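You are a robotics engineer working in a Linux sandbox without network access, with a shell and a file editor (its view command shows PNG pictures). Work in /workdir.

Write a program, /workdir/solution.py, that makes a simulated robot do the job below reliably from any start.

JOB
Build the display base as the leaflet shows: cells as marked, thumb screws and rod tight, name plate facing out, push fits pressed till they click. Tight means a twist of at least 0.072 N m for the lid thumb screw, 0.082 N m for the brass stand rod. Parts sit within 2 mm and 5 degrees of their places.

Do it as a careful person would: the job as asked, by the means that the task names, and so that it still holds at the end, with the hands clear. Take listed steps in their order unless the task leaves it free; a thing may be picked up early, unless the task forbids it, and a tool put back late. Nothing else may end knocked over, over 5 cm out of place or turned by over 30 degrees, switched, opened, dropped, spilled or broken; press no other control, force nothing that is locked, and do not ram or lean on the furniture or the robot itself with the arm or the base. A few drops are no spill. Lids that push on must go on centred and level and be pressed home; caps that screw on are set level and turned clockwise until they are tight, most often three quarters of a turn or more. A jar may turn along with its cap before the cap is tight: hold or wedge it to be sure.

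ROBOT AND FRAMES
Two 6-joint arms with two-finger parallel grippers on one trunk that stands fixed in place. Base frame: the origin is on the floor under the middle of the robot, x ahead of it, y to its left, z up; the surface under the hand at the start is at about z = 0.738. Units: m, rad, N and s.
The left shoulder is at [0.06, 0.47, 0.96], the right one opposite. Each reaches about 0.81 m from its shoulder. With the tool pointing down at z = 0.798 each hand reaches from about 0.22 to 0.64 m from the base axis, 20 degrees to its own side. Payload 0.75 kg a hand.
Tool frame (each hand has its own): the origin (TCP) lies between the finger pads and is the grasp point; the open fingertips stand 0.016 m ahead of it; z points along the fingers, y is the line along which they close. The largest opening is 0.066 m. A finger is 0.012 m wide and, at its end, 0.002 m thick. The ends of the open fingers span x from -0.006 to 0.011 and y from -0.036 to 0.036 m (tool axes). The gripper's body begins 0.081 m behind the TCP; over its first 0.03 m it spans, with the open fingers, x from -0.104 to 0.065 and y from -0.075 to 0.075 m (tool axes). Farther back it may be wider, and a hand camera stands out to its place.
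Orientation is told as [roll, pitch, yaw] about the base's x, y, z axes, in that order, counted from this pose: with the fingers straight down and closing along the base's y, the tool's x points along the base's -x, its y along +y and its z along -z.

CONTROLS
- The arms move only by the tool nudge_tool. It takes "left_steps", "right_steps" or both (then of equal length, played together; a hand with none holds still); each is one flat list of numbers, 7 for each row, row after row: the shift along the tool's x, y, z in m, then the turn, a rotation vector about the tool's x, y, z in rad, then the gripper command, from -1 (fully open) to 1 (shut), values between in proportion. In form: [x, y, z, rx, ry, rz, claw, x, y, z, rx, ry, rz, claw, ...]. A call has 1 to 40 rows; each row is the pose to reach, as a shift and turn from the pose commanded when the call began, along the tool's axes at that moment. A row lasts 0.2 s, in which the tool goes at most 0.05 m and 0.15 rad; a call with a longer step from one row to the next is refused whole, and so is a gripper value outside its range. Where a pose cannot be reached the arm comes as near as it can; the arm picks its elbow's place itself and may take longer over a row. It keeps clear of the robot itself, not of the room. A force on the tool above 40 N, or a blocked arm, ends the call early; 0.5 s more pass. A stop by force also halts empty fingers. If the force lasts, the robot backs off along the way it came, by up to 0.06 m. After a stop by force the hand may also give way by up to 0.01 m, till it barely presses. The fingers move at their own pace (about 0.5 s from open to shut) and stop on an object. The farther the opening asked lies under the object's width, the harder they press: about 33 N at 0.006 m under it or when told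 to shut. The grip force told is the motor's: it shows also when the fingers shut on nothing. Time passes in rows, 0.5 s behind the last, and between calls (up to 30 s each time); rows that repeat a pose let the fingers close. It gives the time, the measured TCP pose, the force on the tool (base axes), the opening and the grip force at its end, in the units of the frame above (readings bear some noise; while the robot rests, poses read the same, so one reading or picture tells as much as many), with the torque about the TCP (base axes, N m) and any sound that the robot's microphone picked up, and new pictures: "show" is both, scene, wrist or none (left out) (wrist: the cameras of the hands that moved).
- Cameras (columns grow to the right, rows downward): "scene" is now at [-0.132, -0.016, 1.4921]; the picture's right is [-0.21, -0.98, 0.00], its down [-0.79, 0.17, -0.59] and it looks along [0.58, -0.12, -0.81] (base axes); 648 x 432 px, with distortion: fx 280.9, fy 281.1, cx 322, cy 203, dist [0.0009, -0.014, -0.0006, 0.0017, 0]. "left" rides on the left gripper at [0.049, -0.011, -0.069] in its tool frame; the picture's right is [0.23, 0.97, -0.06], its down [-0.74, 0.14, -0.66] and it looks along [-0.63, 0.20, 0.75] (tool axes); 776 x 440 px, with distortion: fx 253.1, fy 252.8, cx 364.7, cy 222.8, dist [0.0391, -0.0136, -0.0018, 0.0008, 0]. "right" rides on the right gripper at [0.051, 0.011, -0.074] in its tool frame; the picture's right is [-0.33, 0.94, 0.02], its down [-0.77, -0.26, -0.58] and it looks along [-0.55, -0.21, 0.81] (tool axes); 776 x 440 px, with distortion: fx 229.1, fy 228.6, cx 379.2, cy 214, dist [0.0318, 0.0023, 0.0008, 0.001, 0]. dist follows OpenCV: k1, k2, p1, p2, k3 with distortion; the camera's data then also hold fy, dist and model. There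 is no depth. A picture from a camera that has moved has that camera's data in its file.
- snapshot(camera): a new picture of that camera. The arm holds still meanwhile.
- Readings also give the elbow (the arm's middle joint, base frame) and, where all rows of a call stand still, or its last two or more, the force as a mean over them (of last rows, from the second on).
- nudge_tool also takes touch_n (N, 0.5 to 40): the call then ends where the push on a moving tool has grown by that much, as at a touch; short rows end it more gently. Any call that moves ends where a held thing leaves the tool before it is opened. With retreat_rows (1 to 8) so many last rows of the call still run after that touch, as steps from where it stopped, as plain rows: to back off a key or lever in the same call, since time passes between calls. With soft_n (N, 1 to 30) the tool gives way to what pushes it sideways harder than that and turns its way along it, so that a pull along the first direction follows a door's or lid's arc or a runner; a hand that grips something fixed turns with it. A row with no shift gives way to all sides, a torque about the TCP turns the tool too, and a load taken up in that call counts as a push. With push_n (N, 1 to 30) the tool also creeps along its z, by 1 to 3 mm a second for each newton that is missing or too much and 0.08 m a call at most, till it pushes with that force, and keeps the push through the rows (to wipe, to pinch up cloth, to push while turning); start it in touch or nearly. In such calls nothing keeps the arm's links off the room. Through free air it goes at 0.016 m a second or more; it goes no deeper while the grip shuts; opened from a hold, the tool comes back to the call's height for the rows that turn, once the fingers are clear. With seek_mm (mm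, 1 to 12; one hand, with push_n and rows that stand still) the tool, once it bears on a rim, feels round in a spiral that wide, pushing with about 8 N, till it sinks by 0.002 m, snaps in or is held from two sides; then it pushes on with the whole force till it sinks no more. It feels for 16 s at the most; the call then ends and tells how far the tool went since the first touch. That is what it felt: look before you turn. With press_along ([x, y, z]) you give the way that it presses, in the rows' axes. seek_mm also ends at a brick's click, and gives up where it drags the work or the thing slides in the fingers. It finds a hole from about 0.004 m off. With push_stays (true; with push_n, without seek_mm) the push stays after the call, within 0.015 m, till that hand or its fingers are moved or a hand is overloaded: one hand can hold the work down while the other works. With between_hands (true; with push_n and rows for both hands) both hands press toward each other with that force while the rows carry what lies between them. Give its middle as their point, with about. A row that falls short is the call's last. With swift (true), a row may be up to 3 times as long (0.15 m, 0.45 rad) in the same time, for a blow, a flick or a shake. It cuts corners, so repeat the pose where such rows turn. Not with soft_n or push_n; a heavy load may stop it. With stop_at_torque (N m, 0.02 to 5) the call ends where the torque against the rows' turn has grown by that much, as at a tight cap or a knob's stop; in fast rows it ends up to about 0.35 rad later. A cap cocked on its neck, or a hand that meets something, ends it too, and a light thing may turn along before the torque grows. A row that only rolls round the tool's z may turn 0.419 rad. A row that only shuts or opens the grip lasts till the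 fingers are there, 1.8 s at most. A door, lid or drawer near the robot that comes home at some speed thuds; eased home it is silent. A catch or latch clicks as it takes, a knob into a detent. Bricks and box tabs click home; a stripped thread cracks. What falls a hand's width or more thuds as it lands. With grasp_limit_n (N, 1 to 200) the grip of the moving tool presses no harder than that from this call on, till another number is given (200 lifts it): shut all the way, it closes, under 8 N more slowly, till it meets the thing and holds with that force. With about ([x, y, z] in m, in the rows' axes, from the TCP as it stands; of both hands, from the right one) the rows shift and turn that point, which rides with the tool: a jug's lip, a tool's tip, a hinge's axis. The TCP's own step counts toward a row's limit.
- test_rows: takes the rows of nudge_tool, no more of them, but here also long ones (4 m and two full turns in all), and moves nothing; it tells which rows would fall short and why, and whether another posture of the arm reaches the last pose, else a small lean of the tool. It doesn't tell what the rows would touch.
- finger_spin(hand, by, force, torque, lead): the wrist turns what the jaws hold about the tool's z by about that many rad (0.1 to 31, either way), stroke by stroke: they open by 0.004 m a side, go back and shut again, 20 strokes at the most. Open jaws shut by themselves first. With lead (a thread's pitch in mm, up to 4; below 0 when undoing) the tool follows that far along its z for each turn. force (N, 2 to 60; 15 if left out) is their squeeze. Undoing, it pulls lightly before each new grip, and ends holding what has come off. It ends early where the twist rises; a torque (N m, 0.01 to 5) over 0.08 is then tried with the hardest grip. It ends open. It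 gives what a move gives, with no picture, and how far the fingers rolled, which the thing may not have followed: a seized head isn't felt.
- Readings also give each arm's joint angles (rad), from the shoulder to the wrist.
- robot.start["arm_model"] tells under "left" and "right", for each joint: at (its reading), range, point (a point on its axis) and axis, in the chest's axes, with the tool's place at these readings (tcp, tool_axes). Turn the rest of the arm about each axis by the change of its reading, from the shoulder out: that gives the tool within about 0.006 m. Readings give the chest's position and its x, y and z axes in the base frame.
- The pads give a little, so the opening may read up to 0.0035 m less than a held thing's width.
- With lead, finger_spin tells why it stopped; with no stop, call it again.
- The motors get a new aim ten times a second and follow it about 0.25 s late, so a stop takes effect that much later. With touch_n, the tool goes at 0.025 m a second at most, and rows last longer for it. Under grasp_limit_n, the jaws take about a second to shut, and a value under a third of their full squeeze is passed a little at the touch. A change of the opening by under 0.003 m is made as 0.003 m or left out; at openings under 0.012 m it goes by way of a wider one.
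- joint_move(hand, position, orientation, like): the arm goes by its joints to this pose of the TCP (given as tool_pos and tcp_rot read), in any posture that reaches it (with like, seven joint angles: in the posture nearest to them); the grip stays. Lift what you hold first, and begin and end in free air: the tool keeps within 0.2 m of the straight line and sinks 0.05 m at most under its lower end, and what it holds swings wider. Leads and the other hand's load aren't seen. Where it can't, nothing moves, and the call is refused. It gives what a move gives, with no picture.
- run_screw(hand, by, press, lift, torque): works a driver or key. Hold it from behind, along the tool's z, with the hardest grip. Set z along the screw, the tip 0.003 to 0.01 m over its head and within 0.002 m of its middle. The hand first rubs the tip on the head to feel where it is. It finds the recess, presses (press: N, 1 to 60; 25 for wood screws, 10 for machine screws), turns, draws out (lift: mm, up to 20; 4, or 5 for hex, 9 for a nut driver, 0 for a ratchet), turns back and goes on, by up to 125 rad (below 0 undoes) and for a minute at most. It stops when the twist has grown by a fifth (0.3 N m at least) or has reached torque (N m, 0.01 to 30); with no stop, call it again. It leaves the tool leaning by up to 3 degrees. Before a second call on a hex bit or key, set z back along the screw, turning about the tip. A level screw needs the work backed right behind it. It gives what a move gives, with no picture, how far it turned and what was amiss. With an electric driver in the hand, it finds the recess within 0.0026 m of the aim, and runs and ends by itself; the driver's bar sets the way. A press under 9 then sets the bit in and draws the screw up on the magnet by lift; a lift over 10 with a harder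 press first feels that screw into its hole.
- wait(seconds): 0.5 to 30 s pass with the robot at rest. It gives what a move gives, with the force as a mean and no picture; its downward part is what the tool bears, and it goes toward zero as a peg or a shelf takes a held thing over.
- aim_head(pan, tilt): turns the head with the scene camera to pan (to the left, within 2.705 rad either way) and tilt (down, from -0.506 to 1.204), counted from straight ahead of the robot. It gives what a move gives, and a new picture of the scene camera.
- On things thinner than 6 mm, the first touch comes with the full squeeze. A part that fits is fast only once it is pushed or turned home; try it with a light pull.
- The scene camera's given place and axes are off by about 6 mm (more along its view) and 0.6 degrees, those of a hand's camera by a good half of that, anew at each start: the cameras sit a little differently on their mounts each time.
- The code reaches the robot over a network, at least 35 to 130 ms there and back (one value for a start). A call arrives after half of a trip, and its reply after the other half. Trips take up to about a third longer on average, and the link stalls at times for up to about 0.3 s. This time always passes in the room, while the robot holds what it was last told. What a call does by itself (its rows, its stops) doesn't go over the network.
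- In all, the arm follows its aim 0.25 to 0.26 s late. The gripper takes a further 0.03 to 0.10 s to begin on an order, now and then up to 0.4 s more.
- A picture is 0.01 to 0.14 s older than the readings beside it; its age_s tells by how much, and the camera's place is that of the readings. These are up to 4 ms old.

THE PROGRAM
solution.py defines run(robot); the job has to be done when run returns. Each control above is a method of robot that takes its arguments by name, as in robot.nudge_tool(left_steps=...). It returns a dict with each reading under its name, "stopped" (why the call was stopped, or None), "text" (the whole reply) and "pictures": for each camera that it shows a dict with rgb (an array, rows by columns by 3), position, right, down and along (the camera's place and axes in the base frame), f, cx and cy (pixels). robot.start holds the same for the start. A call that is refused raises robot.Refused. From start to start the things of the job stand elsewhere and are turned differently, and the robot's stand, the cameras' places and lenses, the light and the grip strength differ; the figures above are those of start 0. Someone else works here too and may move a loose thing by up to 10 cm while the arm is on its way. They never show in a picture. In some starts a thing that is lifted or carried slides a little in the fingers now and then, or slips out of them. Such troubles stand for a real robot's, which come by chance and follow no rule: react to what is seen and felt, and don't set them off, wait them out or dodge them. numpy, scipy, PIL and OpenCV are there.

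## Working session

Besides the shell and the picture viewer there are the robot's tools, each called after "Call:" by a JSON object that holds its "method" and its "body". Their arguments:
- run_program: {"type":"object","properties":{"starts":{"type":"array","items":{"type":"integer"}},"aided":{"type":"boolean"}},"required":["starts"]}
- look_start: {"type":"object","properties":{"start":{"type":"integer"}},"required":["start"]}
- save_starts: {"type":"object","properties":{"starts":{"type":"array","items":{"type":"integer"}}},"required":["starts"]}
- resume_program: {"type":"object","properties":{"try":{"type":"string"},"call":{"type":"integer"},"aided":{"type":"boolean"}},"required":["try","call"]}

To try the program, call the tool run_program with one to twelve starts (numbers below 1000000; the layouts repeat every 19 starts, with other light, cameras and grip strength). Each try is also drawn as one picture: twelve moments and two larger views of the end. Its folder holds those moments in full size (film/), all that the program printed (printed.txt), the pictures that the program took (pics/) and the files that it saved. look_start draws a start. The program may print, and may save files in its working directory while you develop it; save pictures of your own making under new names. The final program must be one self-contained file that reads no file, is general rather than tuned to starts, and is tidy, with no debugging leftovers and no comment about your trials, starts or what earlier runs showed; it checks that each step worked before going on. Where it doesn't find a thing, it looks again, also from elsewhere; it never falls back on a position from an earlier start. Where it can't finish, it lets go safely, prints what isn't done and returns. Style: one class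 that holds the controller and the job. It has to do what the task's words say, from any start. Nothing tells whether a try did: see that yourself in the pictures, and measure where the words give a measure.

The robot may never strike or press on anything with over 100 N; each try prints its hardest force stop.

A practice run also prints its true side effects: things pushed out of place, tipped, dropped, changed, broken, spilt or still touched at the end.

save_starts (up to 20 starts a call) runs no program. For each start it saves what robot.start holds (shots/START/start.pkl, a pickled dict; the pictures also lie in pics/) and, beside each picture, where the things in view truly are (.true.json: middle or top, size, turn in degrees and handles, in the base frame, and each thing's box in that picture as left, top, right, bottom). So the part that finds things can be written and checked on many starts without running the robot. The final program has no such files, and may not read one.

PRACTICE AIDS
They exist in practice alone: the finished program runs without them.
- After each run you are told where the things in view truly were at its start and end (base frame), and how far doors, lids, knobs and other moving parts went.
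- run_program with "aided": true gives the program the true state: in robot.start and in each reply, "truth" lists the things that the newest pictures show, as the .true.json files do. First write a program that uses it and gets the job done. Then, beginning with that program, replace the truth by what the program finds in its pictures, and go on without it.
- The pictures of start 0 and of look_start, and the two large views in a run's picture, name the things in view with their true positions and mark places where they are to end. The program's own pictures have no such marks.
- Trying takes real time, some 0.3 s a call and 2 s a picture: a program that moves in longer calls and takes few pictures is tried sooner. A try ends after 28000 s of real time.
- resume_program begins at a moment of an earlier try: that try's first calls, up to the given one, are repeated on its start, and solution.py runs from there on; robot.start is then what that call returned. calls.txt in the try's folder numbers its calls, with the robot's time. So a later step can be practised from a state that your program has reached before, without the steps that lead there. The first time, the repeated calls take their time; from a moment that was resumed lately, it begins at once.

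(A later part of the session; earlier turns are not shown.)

Call:
{"method": "run_program", "body": {"starts": [2,3,4,5,6,7,9,10], "aided": true}}

```text
start 2: the program ran to its end; ended at 1802 s after 860 calls; force stops 1, the hardest at 40 N; side effects: none; picture: runs/030_start2/film.png
truly, at the start (base frame, m): base lid middle [0.473, -0.264, 0.752], turned 83.0 degrees; name plate middle [0.3, -0.295, 0.755], turned 76.0 degrees; battery cell middle [0.484, 0.189, 0.751], turned -78.0 degrees; battery cell middle [0.315, -0.172, 0.751], turned 9.0 degrees; battery cell middle [0.283, 0.22, 0.751], turned -80.0 degrees; dimmer board middle [0.345, 0.21, 0.765], turned -165.0 degrees; flasher module middle [0.46, 0.311, 0.749], turned -179.0 degrees; lid thumb screw middle [0.395, -0.247, 0.751], turned -31.0 degrees; lid thumb screw middle [0.298, -0.235, 0.751], turned 99.0 degrees; dimmer cap middle [0.416, 0.296, 0.751], turned 100.0 degrees; uplight lamp middle [0.423, -0.4, 0.754], turned -128.0 degrees; uplight lamp middle [0.357, -0.243, 0.754], turned -92.0 degrees; brass stand rod middle [0.474, 0.271, 0.809], turned -89.0 degrees; hull mount middle [0.544, -0.078, 0.757], turned -19.0 degrees; display base box middle [0.434, -0.055, 0.76], turned -89.0 degrees; display base board middle [0.416, -0.056, 0.752], turned -89.0 degrees
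truly, at the end (base frame, m): base lid middle [0.426, -0.053, 0.78], turned -90.0 degrees; name plate middle [0.388, -0.018, 0.787], turned -90.0 degrees; lid thumb screw middle [0.336, -0.22, 0.751], turned 42.0 degrees; lid thumb screw middle [0.41, 0.094, 0.75], turned 149.0 degrees; dimmer cap middle [0.41, -0.097, 0.785], turned 154.0 degrees; uplight lamp middle [0.456, -0.004, 0.787], turned 111.0 degrees; uplight lamp middle [0.455, -0.102, 0.788], turned -86.0 degrees; brass stand rod middle [0.425, -0.053, 0.828], turned -139.0 degrees; hull mount middle [0.425, -0.053, 0.895], turned -17.0 degrees; yellow duster middle [0.384, -0.636, 0.754], its own corners [[0.461, -0.57, 0.736], [0.48, -0.68, 0.736], [0.367, -0.595, 0.775], [0.326, -0.527, 0.737]], 23% lying open
calls 860 real 3510 wall 3271 cpu 194 failed ['screw', 'screw', 'lamp', 'lamp', 'plate'] undone [] setbacks 12

start 3: the program ran to its end; ended at 2156 s after 965 calls; force stops 0; side effects: none; picture: runs/030_start3/film.png
truly, at the start (base frame, m): base lid middle [0.468, -0.391, 0.75], turned -86.0 degrees; name plate middle [0.318, -0.405, 0.753], turned 84.0 degrees; battery cell middle [0.413, 0.017, 0.751], turned 5.0 degrees; battery cell middle [0.49, 0.01, 0.748], turned 171.0 degrees; battery cell middle [0.534, 0.201, 0.748], turned 132.0 degrees; dimmer board middle [0.415, 0.239, 0.753], turned -59.0 degrees; flasher module middle [0.312, 0.132, 0.747], turned 158.0 degrees; lid thumb screw middle [0.326, -0.295, 0.749], turned 100.0 degrees; lid thumb screw middle [0.295, -0.374, 0.749], turned 154.0 degrees; dimmer cap middle [0.378, -0.384, 0.749], turned 122.0 degrees; uplight lamp middle [0.34, 0.059, 0.752], turned 159.0 degrees; uplight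 lamp middle [0.343, -0.513, 0.752], turned -32.0 degrees; brass stand rod middle [0.484, 0.157, 0.807], turned -89.0 degrees; hull mount middle [0.587, 0.15, 0.746], turned -95.0 degrees; display base box middle [0.44, -0.171, 0.758], turned -89.0 degrees; display base board middle [0.421, -0.172, 0.75], turned -89.0 degrees
truly, at the end (base frame, m): base lid middle [0.429, -0.177, 0.778], turned -90.0 degrees; name plate middle [0.307, -0.406, 0.743], turned 91.0 degrees; lid thumb screw middle [0.429, -0.099, 0.774], turned -29.0 degrees; lid thumb screw middle [0.43, -0.255, 0.778], turned 162.0 degrees; dimmer cap middle [0.415, -0.221, 0.783], turned 139.0 degrees; uplight lamp middle [0.405, 0.04, 0.752], turned 160.0 degrees; uplight lamp middle [0.459, -0.127, 0.784], turned 21.0 degrees; brass stand rod middle [0.429, -0.177, 0.826], turned 179.0 degrees; hull mount middle [0.429, -0.177, 0.895], turned -153.0 degrees; yellow duster middle [0.385, -0.752, 0.752], its own corners [[0.462, -0.686, 0.734], [0.48, -0.797, 0.734], [0.368, -0.71, 0.773], [0.327, -0.642, 0.735]], 23% lying open
calls 965 real 3941 wall 3686 cpu 219 failed ['screw', 'lamp', 'plate'] undone [] setbacks 8

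start 4: the program ran to its end; ended at 670 s after 330 calls; force stops 0; side effects: none; picture: runs/030_start4/film.png
truly, at the start (base frame, m): base lid middle [0.475, -0.379, 0.751], turned -85.0 degrees; name plate middle [0.285, -0.415, 0.754], turned 68.0 degrees; battery cell middle [0.314, 0.043, 0.749], turned -21.0 degrees; battery cell middle [0.568, 0.227, 0.74], turned 160.0 degrees; battery cell middle [0.389, 0.207, 0.749], turned -47.0 degrees; dimmer board middle [0.391, 0.009, 0.76], turned -102.0 degrees; flasher module middle [0.448, -0.011, 0.747], turned 174.0 degrees; lid thumb screw middle [0.37, -0.489, 0.75], turned 96.0 degrees; lid thumb screw middle [0.264, -0.465, 0.75], turned 93.0 degrees; dimmer cap middle [0.331, 0.141, 0.749], turned -113.0 degrees; uplight lamp middle [0.348, -0.522, 0.752], turned 116.0 degrees; uplight lamp middle [0.277, -0.356, 0.752], turned -154.0 degrees; brass stand rod middle [0.497, 0.151, 0.808], turned -93.0 degrees; hull mount middle [0.582, -0.13, 0.747], turned -149.0 degrees; display base box middle [0.432, -0.176, 0.758], turned -93.0 degrees; display base board middle [0.413, -0.175, 0.751], turned -93.0 degrees
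truly, at the end (base frame, m): base lid middle [0.431, -0.176, 0.779], turned -93.0 degrees; name plate middle [0.273, -0.41, 0.744], turned 68.0 degrees; battery cell middle [0.315, 0.043, 0.749], turned -21.0 degrees; battery cell middle [0.573, 0.224, 0.74], turned 160.0 degrees; battery cell middle [0.389, 0.207, 0.749], turned -48.0 degrees; flasher module middle [0.448, -0.011, 0.747], turned 174.0 degrees; lid thumb screw middle [0.391, -0.487, 0.75], turned 96.0 degrees; lid thumb screw middle [0.284, -0.464, 0.75], turned 93.0 degrees; dimmer cap middle [0.413, -0.219, 0.784], turned 61.0 degrees; uplight lamp middle [0.465, -0.128, 0.788], turned 174.0 degrees; uplight lamp middle [0.459, -0.227, 0.784], turned -142.0 degrees; brass stand rod middle [0.458, 0.239, 0.742], turned -135.0 degrees; hull mount middle [0.582, -0.13, 0.747], turned -149.0 degrees; yellow duster middle [0.338, -0.751, 0.752], its own corners [[0.42, -0.691, 0.734], [0.43, -0.802, 0.734], [0.324, -0.709, 0.774], [0.288, -0.638, 0.735]], 23% lying open
calls 330 real 1294 wall 1175 cpu 73 failed ['lamp', 'plate', 'rod'] undone [] setbacks 7

start 5: the program ran to its end; ended at 1538 s after 619 calls; force stops 0; side effects: none; picture: runs/030_start5/film.png
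truly, at the start (base frame, m): base lid middle [0.534, -0.235, 0.76], turned -78.0 degrees; name plate middle [0.363, -0.309, 0.763], turned 85.0 degrees; battery cell middle [0.312, 0.19, 0.758], turned 122.0 degrees; battery cell middle [0.494, 0.224, 0.758], turned 55.0 degrees; battery cell middle [0.322, 0.369, 0.75], turned -121.0 degrees; dimmer board middle [0.416, 0.254, 0.772], turned 134.0 degrees; flasher module middle [0.452, 0.222, 0.757], turned 75.0 degrees; lid thumb screw middle [0.43, -0.313, 0.759], turned 83.0 degrees; lid thumb screw middle [0.355, -0.25, 0.759], turned 13.0 degrees; dimmer cap middle [0.423, -0.351, 0.759], turned 180.0 degrees; uplight lamp middle [0.356, -0.187, 0.762], turned -179.0 degrees; uplight lamp middle [0.458, 0.123, 0.762], turned -22.0 degrees; brass stand rod middle [0.493, 0.289, 0.818], turned -85.0 degrees; hull mount middle [0.545, 0.315, 0.765], turned 72.0 degrees; display base box middle [0.473, -0.045, 0.768], turned -85.0 degrees; display base board middle [0.454, -0.046, 0.76], turned -85.0 degrees
truly, at the end (base frame, m): base lid middle [0.474, -0.044, 0.788], turned -84.0 degrees; name plate middle [0.432, -0.012, 0.796], turned -84.0 degrees; battery cell middle [0.312, 0.191, 0.759], turned 122.0 degrees; battery cell middle [0.496, 0.227, 0.759], turned 55.0 degrees; battery cell middle [0.322, 0.369, 0.75], turned -121.0 degrees; flasher module middle [0.454, 0.225, 0.757], turned 75.0 degrees; lid thumb screw middle [0.381, -0.238, 0.76], turned 83.0 degrees; lid thumb screw middle [0.34, -0.177, 0.76], turned -167.0 degrees; dimmer cap middle [0.462, -0.089, 0.793], turned -157.0 degrees; uplight lamp middle [0.359, -0.184, 0.762], turned -179.0 degrees; uplight lamp middle [0.461,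 0.126, 0.762], turned -22.0 degrees; brass stand rod middle [0.473, -0.044, 0.837], turned -49.0 degrees; hull mount middle [0.547, 0.318, 0.765], turned 72.0 degrees; yellow duster middle [0.46, -0.628, 0.762], its own corners [[0.533, -0.556, 0.744], [0.558, -0.666, 0.744], [0.441, -0.587, 0.783], [0.395, -0.522, 0.745]], 23% lying open
calls 619 real 3455 wall 3293 cpu 109 failed ['plate', 'rod'] undone ['mount'] setbacks 4

start 6: the program ran to its end; ended at 494 s after 218 calls; force stops 0; side effects: none; picture: runs/030_start6/film.png
truly, at the start (base frame, m): base lid middle [0.487, -0.394, 0.752], turned -75.0 degrees; name plate middle [0.334, -0.414, 0.755], turned 97.0 degrees; battery cell middle [0.437, 0.219, 0.742], turned -173.0 degrees; battery cell middle [0.447, 0.093, 0.75], turned 113.0 degrees; battery cell middle [0.303, 0.002, 0.75], turned -138.0 degrees; dimmer board middle [0.353, 0.184, 0.759], turned -46.0 degrees; flasher module middle [0.506, 0.1, 0.748], turned 118.0 degrees; lid thumb screw middle [0.358, -0.486, 0.751], turned -134.0 degrees; lid thumb screw middle [0.302, -0.437, 0.751], turned 168.0 degrees; dimmer cap middle [0.351, -0.349, 0.751], turned 59.0 degrees; uplight lamp middle [0.348, 0.082, 0.753], turned 71.0 degrees; uplight lamp middle [0.384, -0.38, 0.753], turned 150.0 degrees; brass stand rod middle [0.5, 0.132, 0.808], turned -90.0 degrees; hull mount middle [0.56, -0.134, 0.756], turned 22.0 degrees; display base box middle [0.456, -0.187, 0.759], turned -90.0 degrees; display base board middle [0.437, -0.188, 0.752], turned -90.0 degrees
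truly, at the end (base frame, m): base lid middle [0.455, -0.188, 0.779], turned -89.0 degrees; name plate middle [0.327, -0.415, 0.745], turned 90.0 degrees; battery cell middle [0.437, 0.219, 0.742], turned -173.0 degrees; battery cell middle [0.447, 0.093, 0.75], turned 113.0 degrees; battery cell middle [0.303, 0.002, 0.75], turned -139.0 degrees; dimmer board middle [0.353, 0.184, 0.759], turned -46.0 degrees; flasher module middle [0.506, 0.1, 0.748], turned 118.0 degrees; lid thumb screw middle [0.367, -0.495, 0.751], turned -134.0 degrees; lid thumb screw middle [0.304, -0.424, 0.751], turned 168.0 degrees; dimmer cap middle [0.351, -0.349, 0.751], turned 59.0 degrees; uplight lamp middle [0.348, 0.082, 0.753], turned 71.0 degrees; uplight lamp middle [0.384, -0.38, 0.753], turned 150.0 degrees; brass stand rod middle [0.513, 0.207, 0.746], turned -16.0 degrees; hull mount middle [0.56, -0.134, 0.756], turned 22.0 degrees; yellow duster middle [0.397, -0.767, 0.754], its own corners [[0.475, -0.702, 0.736], [0.492, -0.813, 0.736], [0.381, -0.726, 0.775], [0.34, -0.657, 0.737]], 23% lying open
calls 218 real 918 wall 796 cpu 75 failed ['plate', 'rod'] undone [] setbacks 4

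start 7: the program ran to its end; ended at 1589 s after 673 calls; force stops 0; side effects: none; picture: runs/030_start7/film.png
truly, at the start (base frame, m): base lid middle [0.537, -0.292, 0.749], turned -79.0 degrees; name plate middle [0.357, -0.325, 0.752], turned 89.0 degrees; battery cell middle [0.349, 0.171, 0.747], turned 68.0 degrees; battery cell middle [0.449, 0.16, 0.747], turned -153.0 degrees; battery cell middle [0.488, 0.272, 0.747], turned -175.0 degrees; dimmer board middle [0.408, 0.318, 0.756], turned 16.0 degrees; flasher module middle [0.42, 0.086, 0.745], turned -58.0 degrees; lid thumb screw middle [0.34, -0.236, 0.748], turned 113.0 degrees; lid thumb screw middle [0.419, -0.257, 0.748], turned 0.0 degrees; dimmer cap middle [0.586, 0.342, 0.739], turned -8.0 degrees; uplight lamp middle [0.393, -0.146, 0.75], turned -127.0 degrees; uplight lamp middle [0.462, -0.373, 0.75], turned -66.0 degrees; brass stand rod middle [0.534, 0.272, 0.808], turned 70.0 degrees; hull mount middle [0.586, 0.054, 0.754], turned 21.0 degrees; display base box middle [0.492, -0.067, 0.757], turned -89.0 degrees; display base board middle [0.472, -0.068, 0.749], turned -89.0 degrees
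truly, at the end (base frame, m): base lid middle [0.512, -0.077, 0.778], turned -78.0 degrees; name plate middle [0.388, -0.038, 0.742], turned -76.0 degrees; battery cell middle [0.348, 0.173, 0.747], turned 68.0 degrees; battery cell middle [0.451, 0.163, 0.747], turned -153.0 degrees; battery cell middle [0.491, 0.271, 0.747], turned -175.0 degrees; dimmer board middle [0.41, 0.32, 0.756], turned 16.0 degrees; flasher module middle [0.422, 0.088, 0.745], turned -58.0 degrees; lid thumb screw middle [0.352, -0.248, 0.746], turned 80.0 degrees; lid thumb screw middle [0.529, -0.156, 0.774], turned -112.0 degrees; dimmer cap middle [0.586, 0.342, 0.739], turned -8.0 degrees; uplight lamp middle [0.396, -0.144, 0.75], turned -127.0 degrees; uplight lamp middle [0.464, -0.372, 0.75], turned -66.0 degrees; brass stand rod middle [0.512, -0.077, 0.827], turned -5.0 degrees; hull mount middle [0.512, -0.077, 0.898], turned 53.0 degrees; yellow duster middle [0.44, -0.648, 0.75], its own corners [[0.518, -0.582, 0.732], [0.536, -0.692, 0.732], [0.424, -0.607, 0.771], [0.382, -0.539, 0.733]], 23% lying open
calls 673 real 2936 wall 2770 cpu 120 failed ['screw', 'screw', 'plate', 'rod'] undone [] setbacks 9

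start 9: the program ran to its end; ended at 1092 s after 494 calls; force stops 3, the hardest at 40 N; side effects: none; picture: runs/030_start9/film.png
truly, at the start (base frame, m): base lid middle [0.446, -0.296, 0.751], turned -67.0 degrees; name plate middle [0.3, -0.259, 0.754], turned 91.0 degrees; battery cell middle [0.443, 0.238, 0.749], turned 176.0 degrees; battery cell middle [0.395, 0.339, 0.749], turned 23.0 degrees; battery cell middle [0.348, 0.125, 0.75], turned -104.0 degrees; dimmer board middle [0.359, 0.264, 0.764], turned -116.0 degrees; flasher module middle [0.258, 0.204, 0.748], turned 8.0 degrees; lid thumb screw middle [0.383, -0.362, 0.75], turned 125.0 degrees; lid thumb screw middle [0.261, -0.232, 0.75], turned 1.0 degrees; dimmer cap middle [0.548, 0.348, 0.742], turned 62.0 degrees; uplight lamp middle [0.442, -0.184, 0.753], turned -153.0 degrees; uplight lamp middle [0.403, -0.188, 0.753], turned -166.0 degrees; brass stand rod middle [0.444, 0.293, 0.807], turned -89.0 degrees; hull mount middle [0.518, 0.105, 0.756], turned -173.0 degrees; display base box middle [0.406, -0.029, 0.759], turned -89.0 degrees; display base board middle [0.387, -0.029, 0.751], turned -89.0 degrees
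truly, at the end (base frame, m): base lid middle [0.392, -0.023, 0.778], turned -81.0 degrees; name plate middle [0.349, -0.001, 0.79], turned -82.0 degrees; battery cell middle [0.441, 0.232, 0.75], turned 176.0 degrees; battery cell middle [0.393, 0.332, 0.749], turned 23.0 degrees; battery cell middle [0.347, 0.118, 0.75], turned -105.0 degrees; dimmer board middle [0.359, 0.257, 0.764], turned -116.0 degrees; flasher module middle [0.256, 0.197, 0.748], turned 8.0 degrees; lid thumb screw middle [0.349, -0.387, 0.751], turned -60.0 degrees; lid thumb screw middle [0.38, 0.053, 0.775], turned 30.0 degrees; dimmer cap middle [0.548, 0.348, 0.742], turned 62.0 degrees; uplight lamp middle [0.492, -0.168, 0.753], turned -167.0 degrees; uplight lamp middle [0.401, -0.195, 0.753], turned -166.0 degrees; brass stand rod middle [0.392, -0.023, 0.826], turned 123.0 degrees; hull mount middle [0.392, -0.023, 0.892], turned -176.0 degrees; yellow duster middle [0.358, -0.609, 0.753], its own corners [[0.435, -0.543, 0.736], [0.454, -0.653, 0.736], [0.341, -0.568, 0.775], [0.299, -0.5, 0.736]], 23% lying open
calls 494 real 2052 wall 1900 cpu 107 failed ['screw', 'screw', 'plate', 'rod'] undone [] setbacks 9

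start 10: the program ran to its end; ended at 1551 s after 658 calls; force stops 0; side effects: none; picture: runs/030_start10/film.png
truly, at the start (base frame, m): base lid middle [0.48, -0.356, 0.758], turned -129.0 degrees; name plate middle [0.362, -0.378, 0.761], turned 93.0 degrees; battery cell middle [0.342, 0.21, 0.756], turned 47.0 degrees; battery cell middle [0.397, 0.226, 0.756], turned -91.0 degrees; battery cell middle [0.415, 0.069, 0.756], turned 87.0 degrees; dimmer board middle [0.501, 0.078, 0.764], turned 80.0 degrees; flasher module middle [0.51, 0.136, 0.754], turned 162.0 degrees; lid thumb screw middle [0.498, -0.471, 0.757], turned 90.0 degrees; lid thumb screw middle [0.336, -0.371, 0.757], turned 153.0 degrees; dimmer cap middle [0.458, 0.161, 0.756], turned -27.0 degrees; uplight lamp middle [0.342, -0.276, 0.759], turned 173.0 degrees; uplight lamp middle [0.388, -0.487, 0.759], turned 13.0 degrees; brass stand rod middle [0.505, 0.187, 0.814], turned -87.0 degrees; hull mount middle [0.618, -0.077, 0.754], turned 4.0 degrees; display base box middle [0.473, -0.137, 0.765], turned -87.0 degrees; display base board middle [0.454, -0.138, 0.758], turned -87.0 degrees
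truly, at the end (base frame, m): base lid middle [0.469, -0.143, 0.785], turned -87.0 degrees; name plate middle [0.355, -0.382, 0.751], turned 91.0 degrees; battery cell middle [0.342, 0.208, 0.756], turned 48.0 degrees; battery cell middle [0.397, 0.223, 0.756], turned -91.0 degrees; battery cell middle [0.421, 0.067, 0.756], turned 87.0 degrees; dimmer board middle [0.501, 0.077, 0.764], turned 80.0 degrees; flasher module middle [0.511, 0.135, 0.754], turned 162.0 degrees; lid thumb screw middle [0.473, -0.22, 0.781], turned 115.0 degrees; dimmer cap middle [0.458, 0.159, 0.757], turned -27.0 degrees; uplight lamp middle [0.347, -0.278, 0.759], turned -175.0 degrees; uplight lamp middle [0.501, -0.19, 0.791], turned 43.0 degrees; brass stand rod middle [0.468, -0.143, 0.833], turned 38.0 degrees; hull mount middle [0.468, -0.143, 0.899], turned 13.0 degrees; yellow duster middle [0.437, -0.719, 0.76], its own corners [[0.513, -0.651, 0.742], [0.534, -0.761, 0.742], [0.42, -0.678, 0.781], [0.377, -0.611, 0.742]], 23% lying open
calls 658 real 2879 wall 2690 cpu 140 failed ['screw', 'lamp', 'plate', 'rod'] undone [] setbacks 8
```

```bash
cd /workdir; ls; ls src dev; wc -l src/*.py; grep "SETBACK\|GIVE UP" runs/030_start*/log.txt | cut -c1-200
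```

```text
__pycache__
dev
mont.py
pics
runs
shots
solution.py
src
start0
tmp
dev:
__pycache__
core.py
data0.py
devrun.py
dv.py
ed.py
explore.py
fv.py
hooks.py
kin.py
lg.sh
mock.py
off.py
proto.py
sv.py

src:
a_geom.py
b_solid.py
c_models.py
d_vision.py
e_find.py
m_motion.py
n_look.py
o_plan.py
p_handle.py
q_seat.py
r_screw.py
s_job.py
   153 src/a_geom.py
   168 src/b_solid.py
   181 src/c_models.py
   176 src/d_vision.py
   206 src/e_find.py
   247 src/m_motion.py
   226 src/n_look.py
   121 src/o_plan.py
   103 src/p_handle.py
   143 src/q_seat.py
    64 src/r_screw.py
   147 src/s_job.py
  1935 total
runs/030_start10/log.txt:[143] SETBACK the screw does not sit in its place place<build
runs/030_start10/log.txt:[253] SETBACK the fingers missed the screw tighten<fasten<build
runs/030_start10/log.txt:[253] GIVE UP screw
runs/030_start10/log.txt:[318] SETBACK the lamp does not find its seat insert<place<build
runs/030_start10/log.txt:[357] SETBACK the right arm can't reach that far slide<settle<insert<place<build
runs/030_start10/log.txt:[357] GIVE UP lamp
runs/030_start10/log.txt:[414] SETBACK the fingers missed the plate pick<fetch<place<build
runs/030_start10/log.txt:[427] SETBACK no plate is found that a hand can take fetch<place<build
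runs/030_start10/log.txt:[427] GIVE UP plate
runs/030_start10/log.txt:[542] SETBACK the rod does not get tight tighten<fasten<build
runs/030_start10/log.txt:[620] SETBACK the rod does not get tight tighten<fasten<build
runs/030_start10/log.txt:[620] GIVE UP rod
runs/030_start2/log.txt:[294] SETBACK the lid does not find its seat insert<place<build
runs/030_start2/log.txt:[341] SETBACK the screw is not where it was recognise<pick<fetch<place<build
runs/030_start2/log.txt:[352] SETBACK the screw is not where it was recognise<pick<fetch<place<build
runs/030_start2/log.txt:[352] GIVE UP screw
runs/030_start2/log.txt:[357] SETBACK the screw is not where it was recognise<pick<fetch<place<build
runs/030_start2/log.txt:[414] SETBACK the screw does not sit in its place place<build
runs/030_start2/log.txt:[414] GIVE UP screw
runs/030_start2/log.txt:[456] SETBACK the right arm was stopped: stopped in row 3 (right hand): the held thing left the tool; the commanded pose is now the measured one halted<send<follow<lift<poke<fa
runs/030_start2/log.txt:[472] SETBACK the right arm was stopped: stopped in row 4 (right hand): the force on the tool passed its limit at 40 N (the readings are from after the stop); the commanded pos
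runs/030_start2/log.txt:[472] GIVE UP lamp
runs/030_start2/log.txt:[526] SETBACK the lamp does not click poke<fasten<build
runs/030_start2/log.txt:[543] SETBACK the lamp does not click poke<fasten<build
runs/030_start2/log.txt:[543] GIVE UP lamp
runs/030_start2/log.txt:[627] SETBACK the plate does not click poke<fasten<build
runs/030_start2/log.txt:[646] SETBACK the plate does not click poke<fasten<build
runs/030_start2/log.txt:[646] GIVE UP plate
runs/030_start2/log.txt:[793] SETBACK the rod does not get tight tighten<fasten<build
runs/030_start3/log.txt:[324] SETBACK the screw is not where it was recognise<pick<fetch<place<build
runs/030_start3/log.txt:[375] SETBACK the screw does not sit in its place place<build
runs/030_start3/log.txt:[375] GIVE UP screw
runs/030_start3/log.txt:[383] SETBACK the fingers missed the screw tighten<fasten<build
runs/030_start3/log.txt:[568] SETBACK the lamp is not where it was recognise<pick<fetch<place<build
runs/030_start3/log.txt:[642] SETBACK the lamp does not find its seat insert<place<build
runs/030_start3/log.txt:[642] GIVE UP lamp
runs/030_start3/log.txt:[717] SETBACK the fingers missed the plate pick<fetch<place<build
runs/030_start3/log.txt:[730] SETBACK no plate is found that a hand can take fetch<place<build
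runs/030_start3/log.txt:[730] GIVE UP plate
runs/030_start3/log.txt:[830] SETBACK the rod does not get tight tighten<fasten<build
runs/030_start4/log.txt:[133] SETBACK the lamp does not click poke<fasten<build
runs/030_start4/log.txt:[151] SETBACK the lamp does not click poke<fasten<build
runs/030_start4/log.txt:[151] GIVE UP lamp
runs/030_start4/log.txt:[235] SETBACK the right arm was stopped: stopped in row 3 (right hand): the held thing left the tool; the commanded pose is now the measured one halted<send<follow<lift<poke<fa
runs/030_start4/log.txt:[275] SETBACK the fingers missed the plate pick<fetch<place<build
runs/030_start4/log.txt:[288] SETBACK no plate is found that a hand can take fetch<place<build
runs/030_start4/log.txt:[288] GIVE UP plate
runs/030_start4/log.txt:[300] SETBACK the rod is not where it was recognise<pick<fetch<place<build
runs/030_start4/log.txt:[320] SETBACK the left arm can't reach that far travel<insert<place<build
runs/030_start4/log.txt:[320] GIVE UP rod
runs/030_start5/log.txt:[210] SETBACK the plate does not click poke<fasten<build
runs/030_start5/log.txt:[228] SETBACK the plate does not click poke<fasten<build
runs/030_start5/log.txt:[228] GIVE UP plate
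runs/030_start5/log.txt:[451] SETBACK the rod does not get tight tighten<fasten<build
runs/030_start5/log.txt:[612] SETBACK the rod does not get tight tighten<fasten<build
runs/030_start5/log.txt:[612] GIVE UP rod
runs/030_start6/log.txt:[106] SETBACK the fingers missed the plate pick<fetch<place<build
runs/030_start6/log.txt:[117] SETBACK no plate is found that a hand can take fetch<place<build
runs/030_start6/log.txt:[117] GIVE UP plate
runs/030_start6/log.txt:[195] SETBACK the rod does not find its seat insert<place<build
runs/030_start6/log.txt:[214] SETBACK the rod is not where it was recognise<pick<fetch<place<build
runs/030_start6/log.txt:[214] GIVE UP rod
runs/030_start7/log.txt:[117] SETBACK the lid does not find its seat insert<place<build
runs/030_start7/log.txt:[238] SETBACK the screw sits badly in the fingers insert<place<build
runs/030_start7/log.txt:[281] SETBACK the screw sits badly in the fingers insert<place<build
runs/030_start7/log.txt:[281] GIVE UP screw
runs/030_start7/log.txt:[335] SETBACK the right arm was stopped: stopped in row 12 (right hand): the held thing left the tool; the commanded pose is now the measured one halted<send<bear<tighten<faste
runs/030_start7/log.txt:[364] SETBACK the fingers missed the screw tighten<fasten<build
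runs/030_start7/log.txt:[364] GIVE UP screw
runs/030_start7/log.txt:[410] SETBACK the plate does not click poke<fasten<build
runs/030_start7/log.txt:[428] SETBACK the plate does not click poke<fasten<build
runs/030_start7/log.txt:[428] GIVE UP plate
runs/030_start7/log.txt:[467] SETBACK the right arm was stopped: it fell short halted<follow<slide<settle<tighten<fasten<build
runs/030_start7/log.txt:[631] SETBACK the rod does not get tight tighten<fasten<build
runs/030_start7/log.txt:[631] GIVE UP rod
runs/030_start9/log.txt:[120] SETBACK the right arm was stopped: stopped in row 4 (right hand): the force on the tool passed its limit at 40 N (the readings are from after the stop); the commanded pos
runs/030_start9/log.txt:[125] SETBACK the right arm can't reach that far slide<put_down<put_back<free_hands<recover<build
runs/030_start9/log.txt:[125] GIVE UP screw
runs/030_start9/log.txt:[195] SETBACK the left arm was stopped: stopped in row 25 (left hand): the held thing left the tool; the commanded pose is now the measured one halted<send<bear<tighten<fasten<
runs/030_start9/log.txt:[210] SETBACK the left arm was stopped: stopped in row 27 (left hand): the held thing left the tool; the commanded pose is now the measured one halted<send<bear<tighten<fasten<
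runs/030_start9/log.txt:[210] GIVE UP screw
runs/030_start9/log.txt:[259] SETBACK the right arm was stopped: stopped in row 4 (right hand): the force on the tool passed its limit at 40 N (the readings are from after the stop); the commanded pos
runs/030_start9/log.txt:[278] SETBACK the plate does not click poke<fasten<build
runs/030_start9/log.txt:[278] GIVE UP plate
runs/030_start9/log.txt:[436] SETBACK the rod does not get tight tighten<fasten<build
runs/030_start9/log.txt:[451] SETBACK the right arm was stopped: stopped in row 13 (right hand): the held thing left the tool; the commanded pose is now the measured one halted<send<bear<tighten<faste
runs/030_start9/log.txt:[451] GIVE UP rod
runs/030_start9/log.txt:[493] SETBACK the left arm was stopped: stopped in row 4 (left hand): the force on the tool passed its limit at 40 N (the readings are from after the stop); the commanded pose 
```

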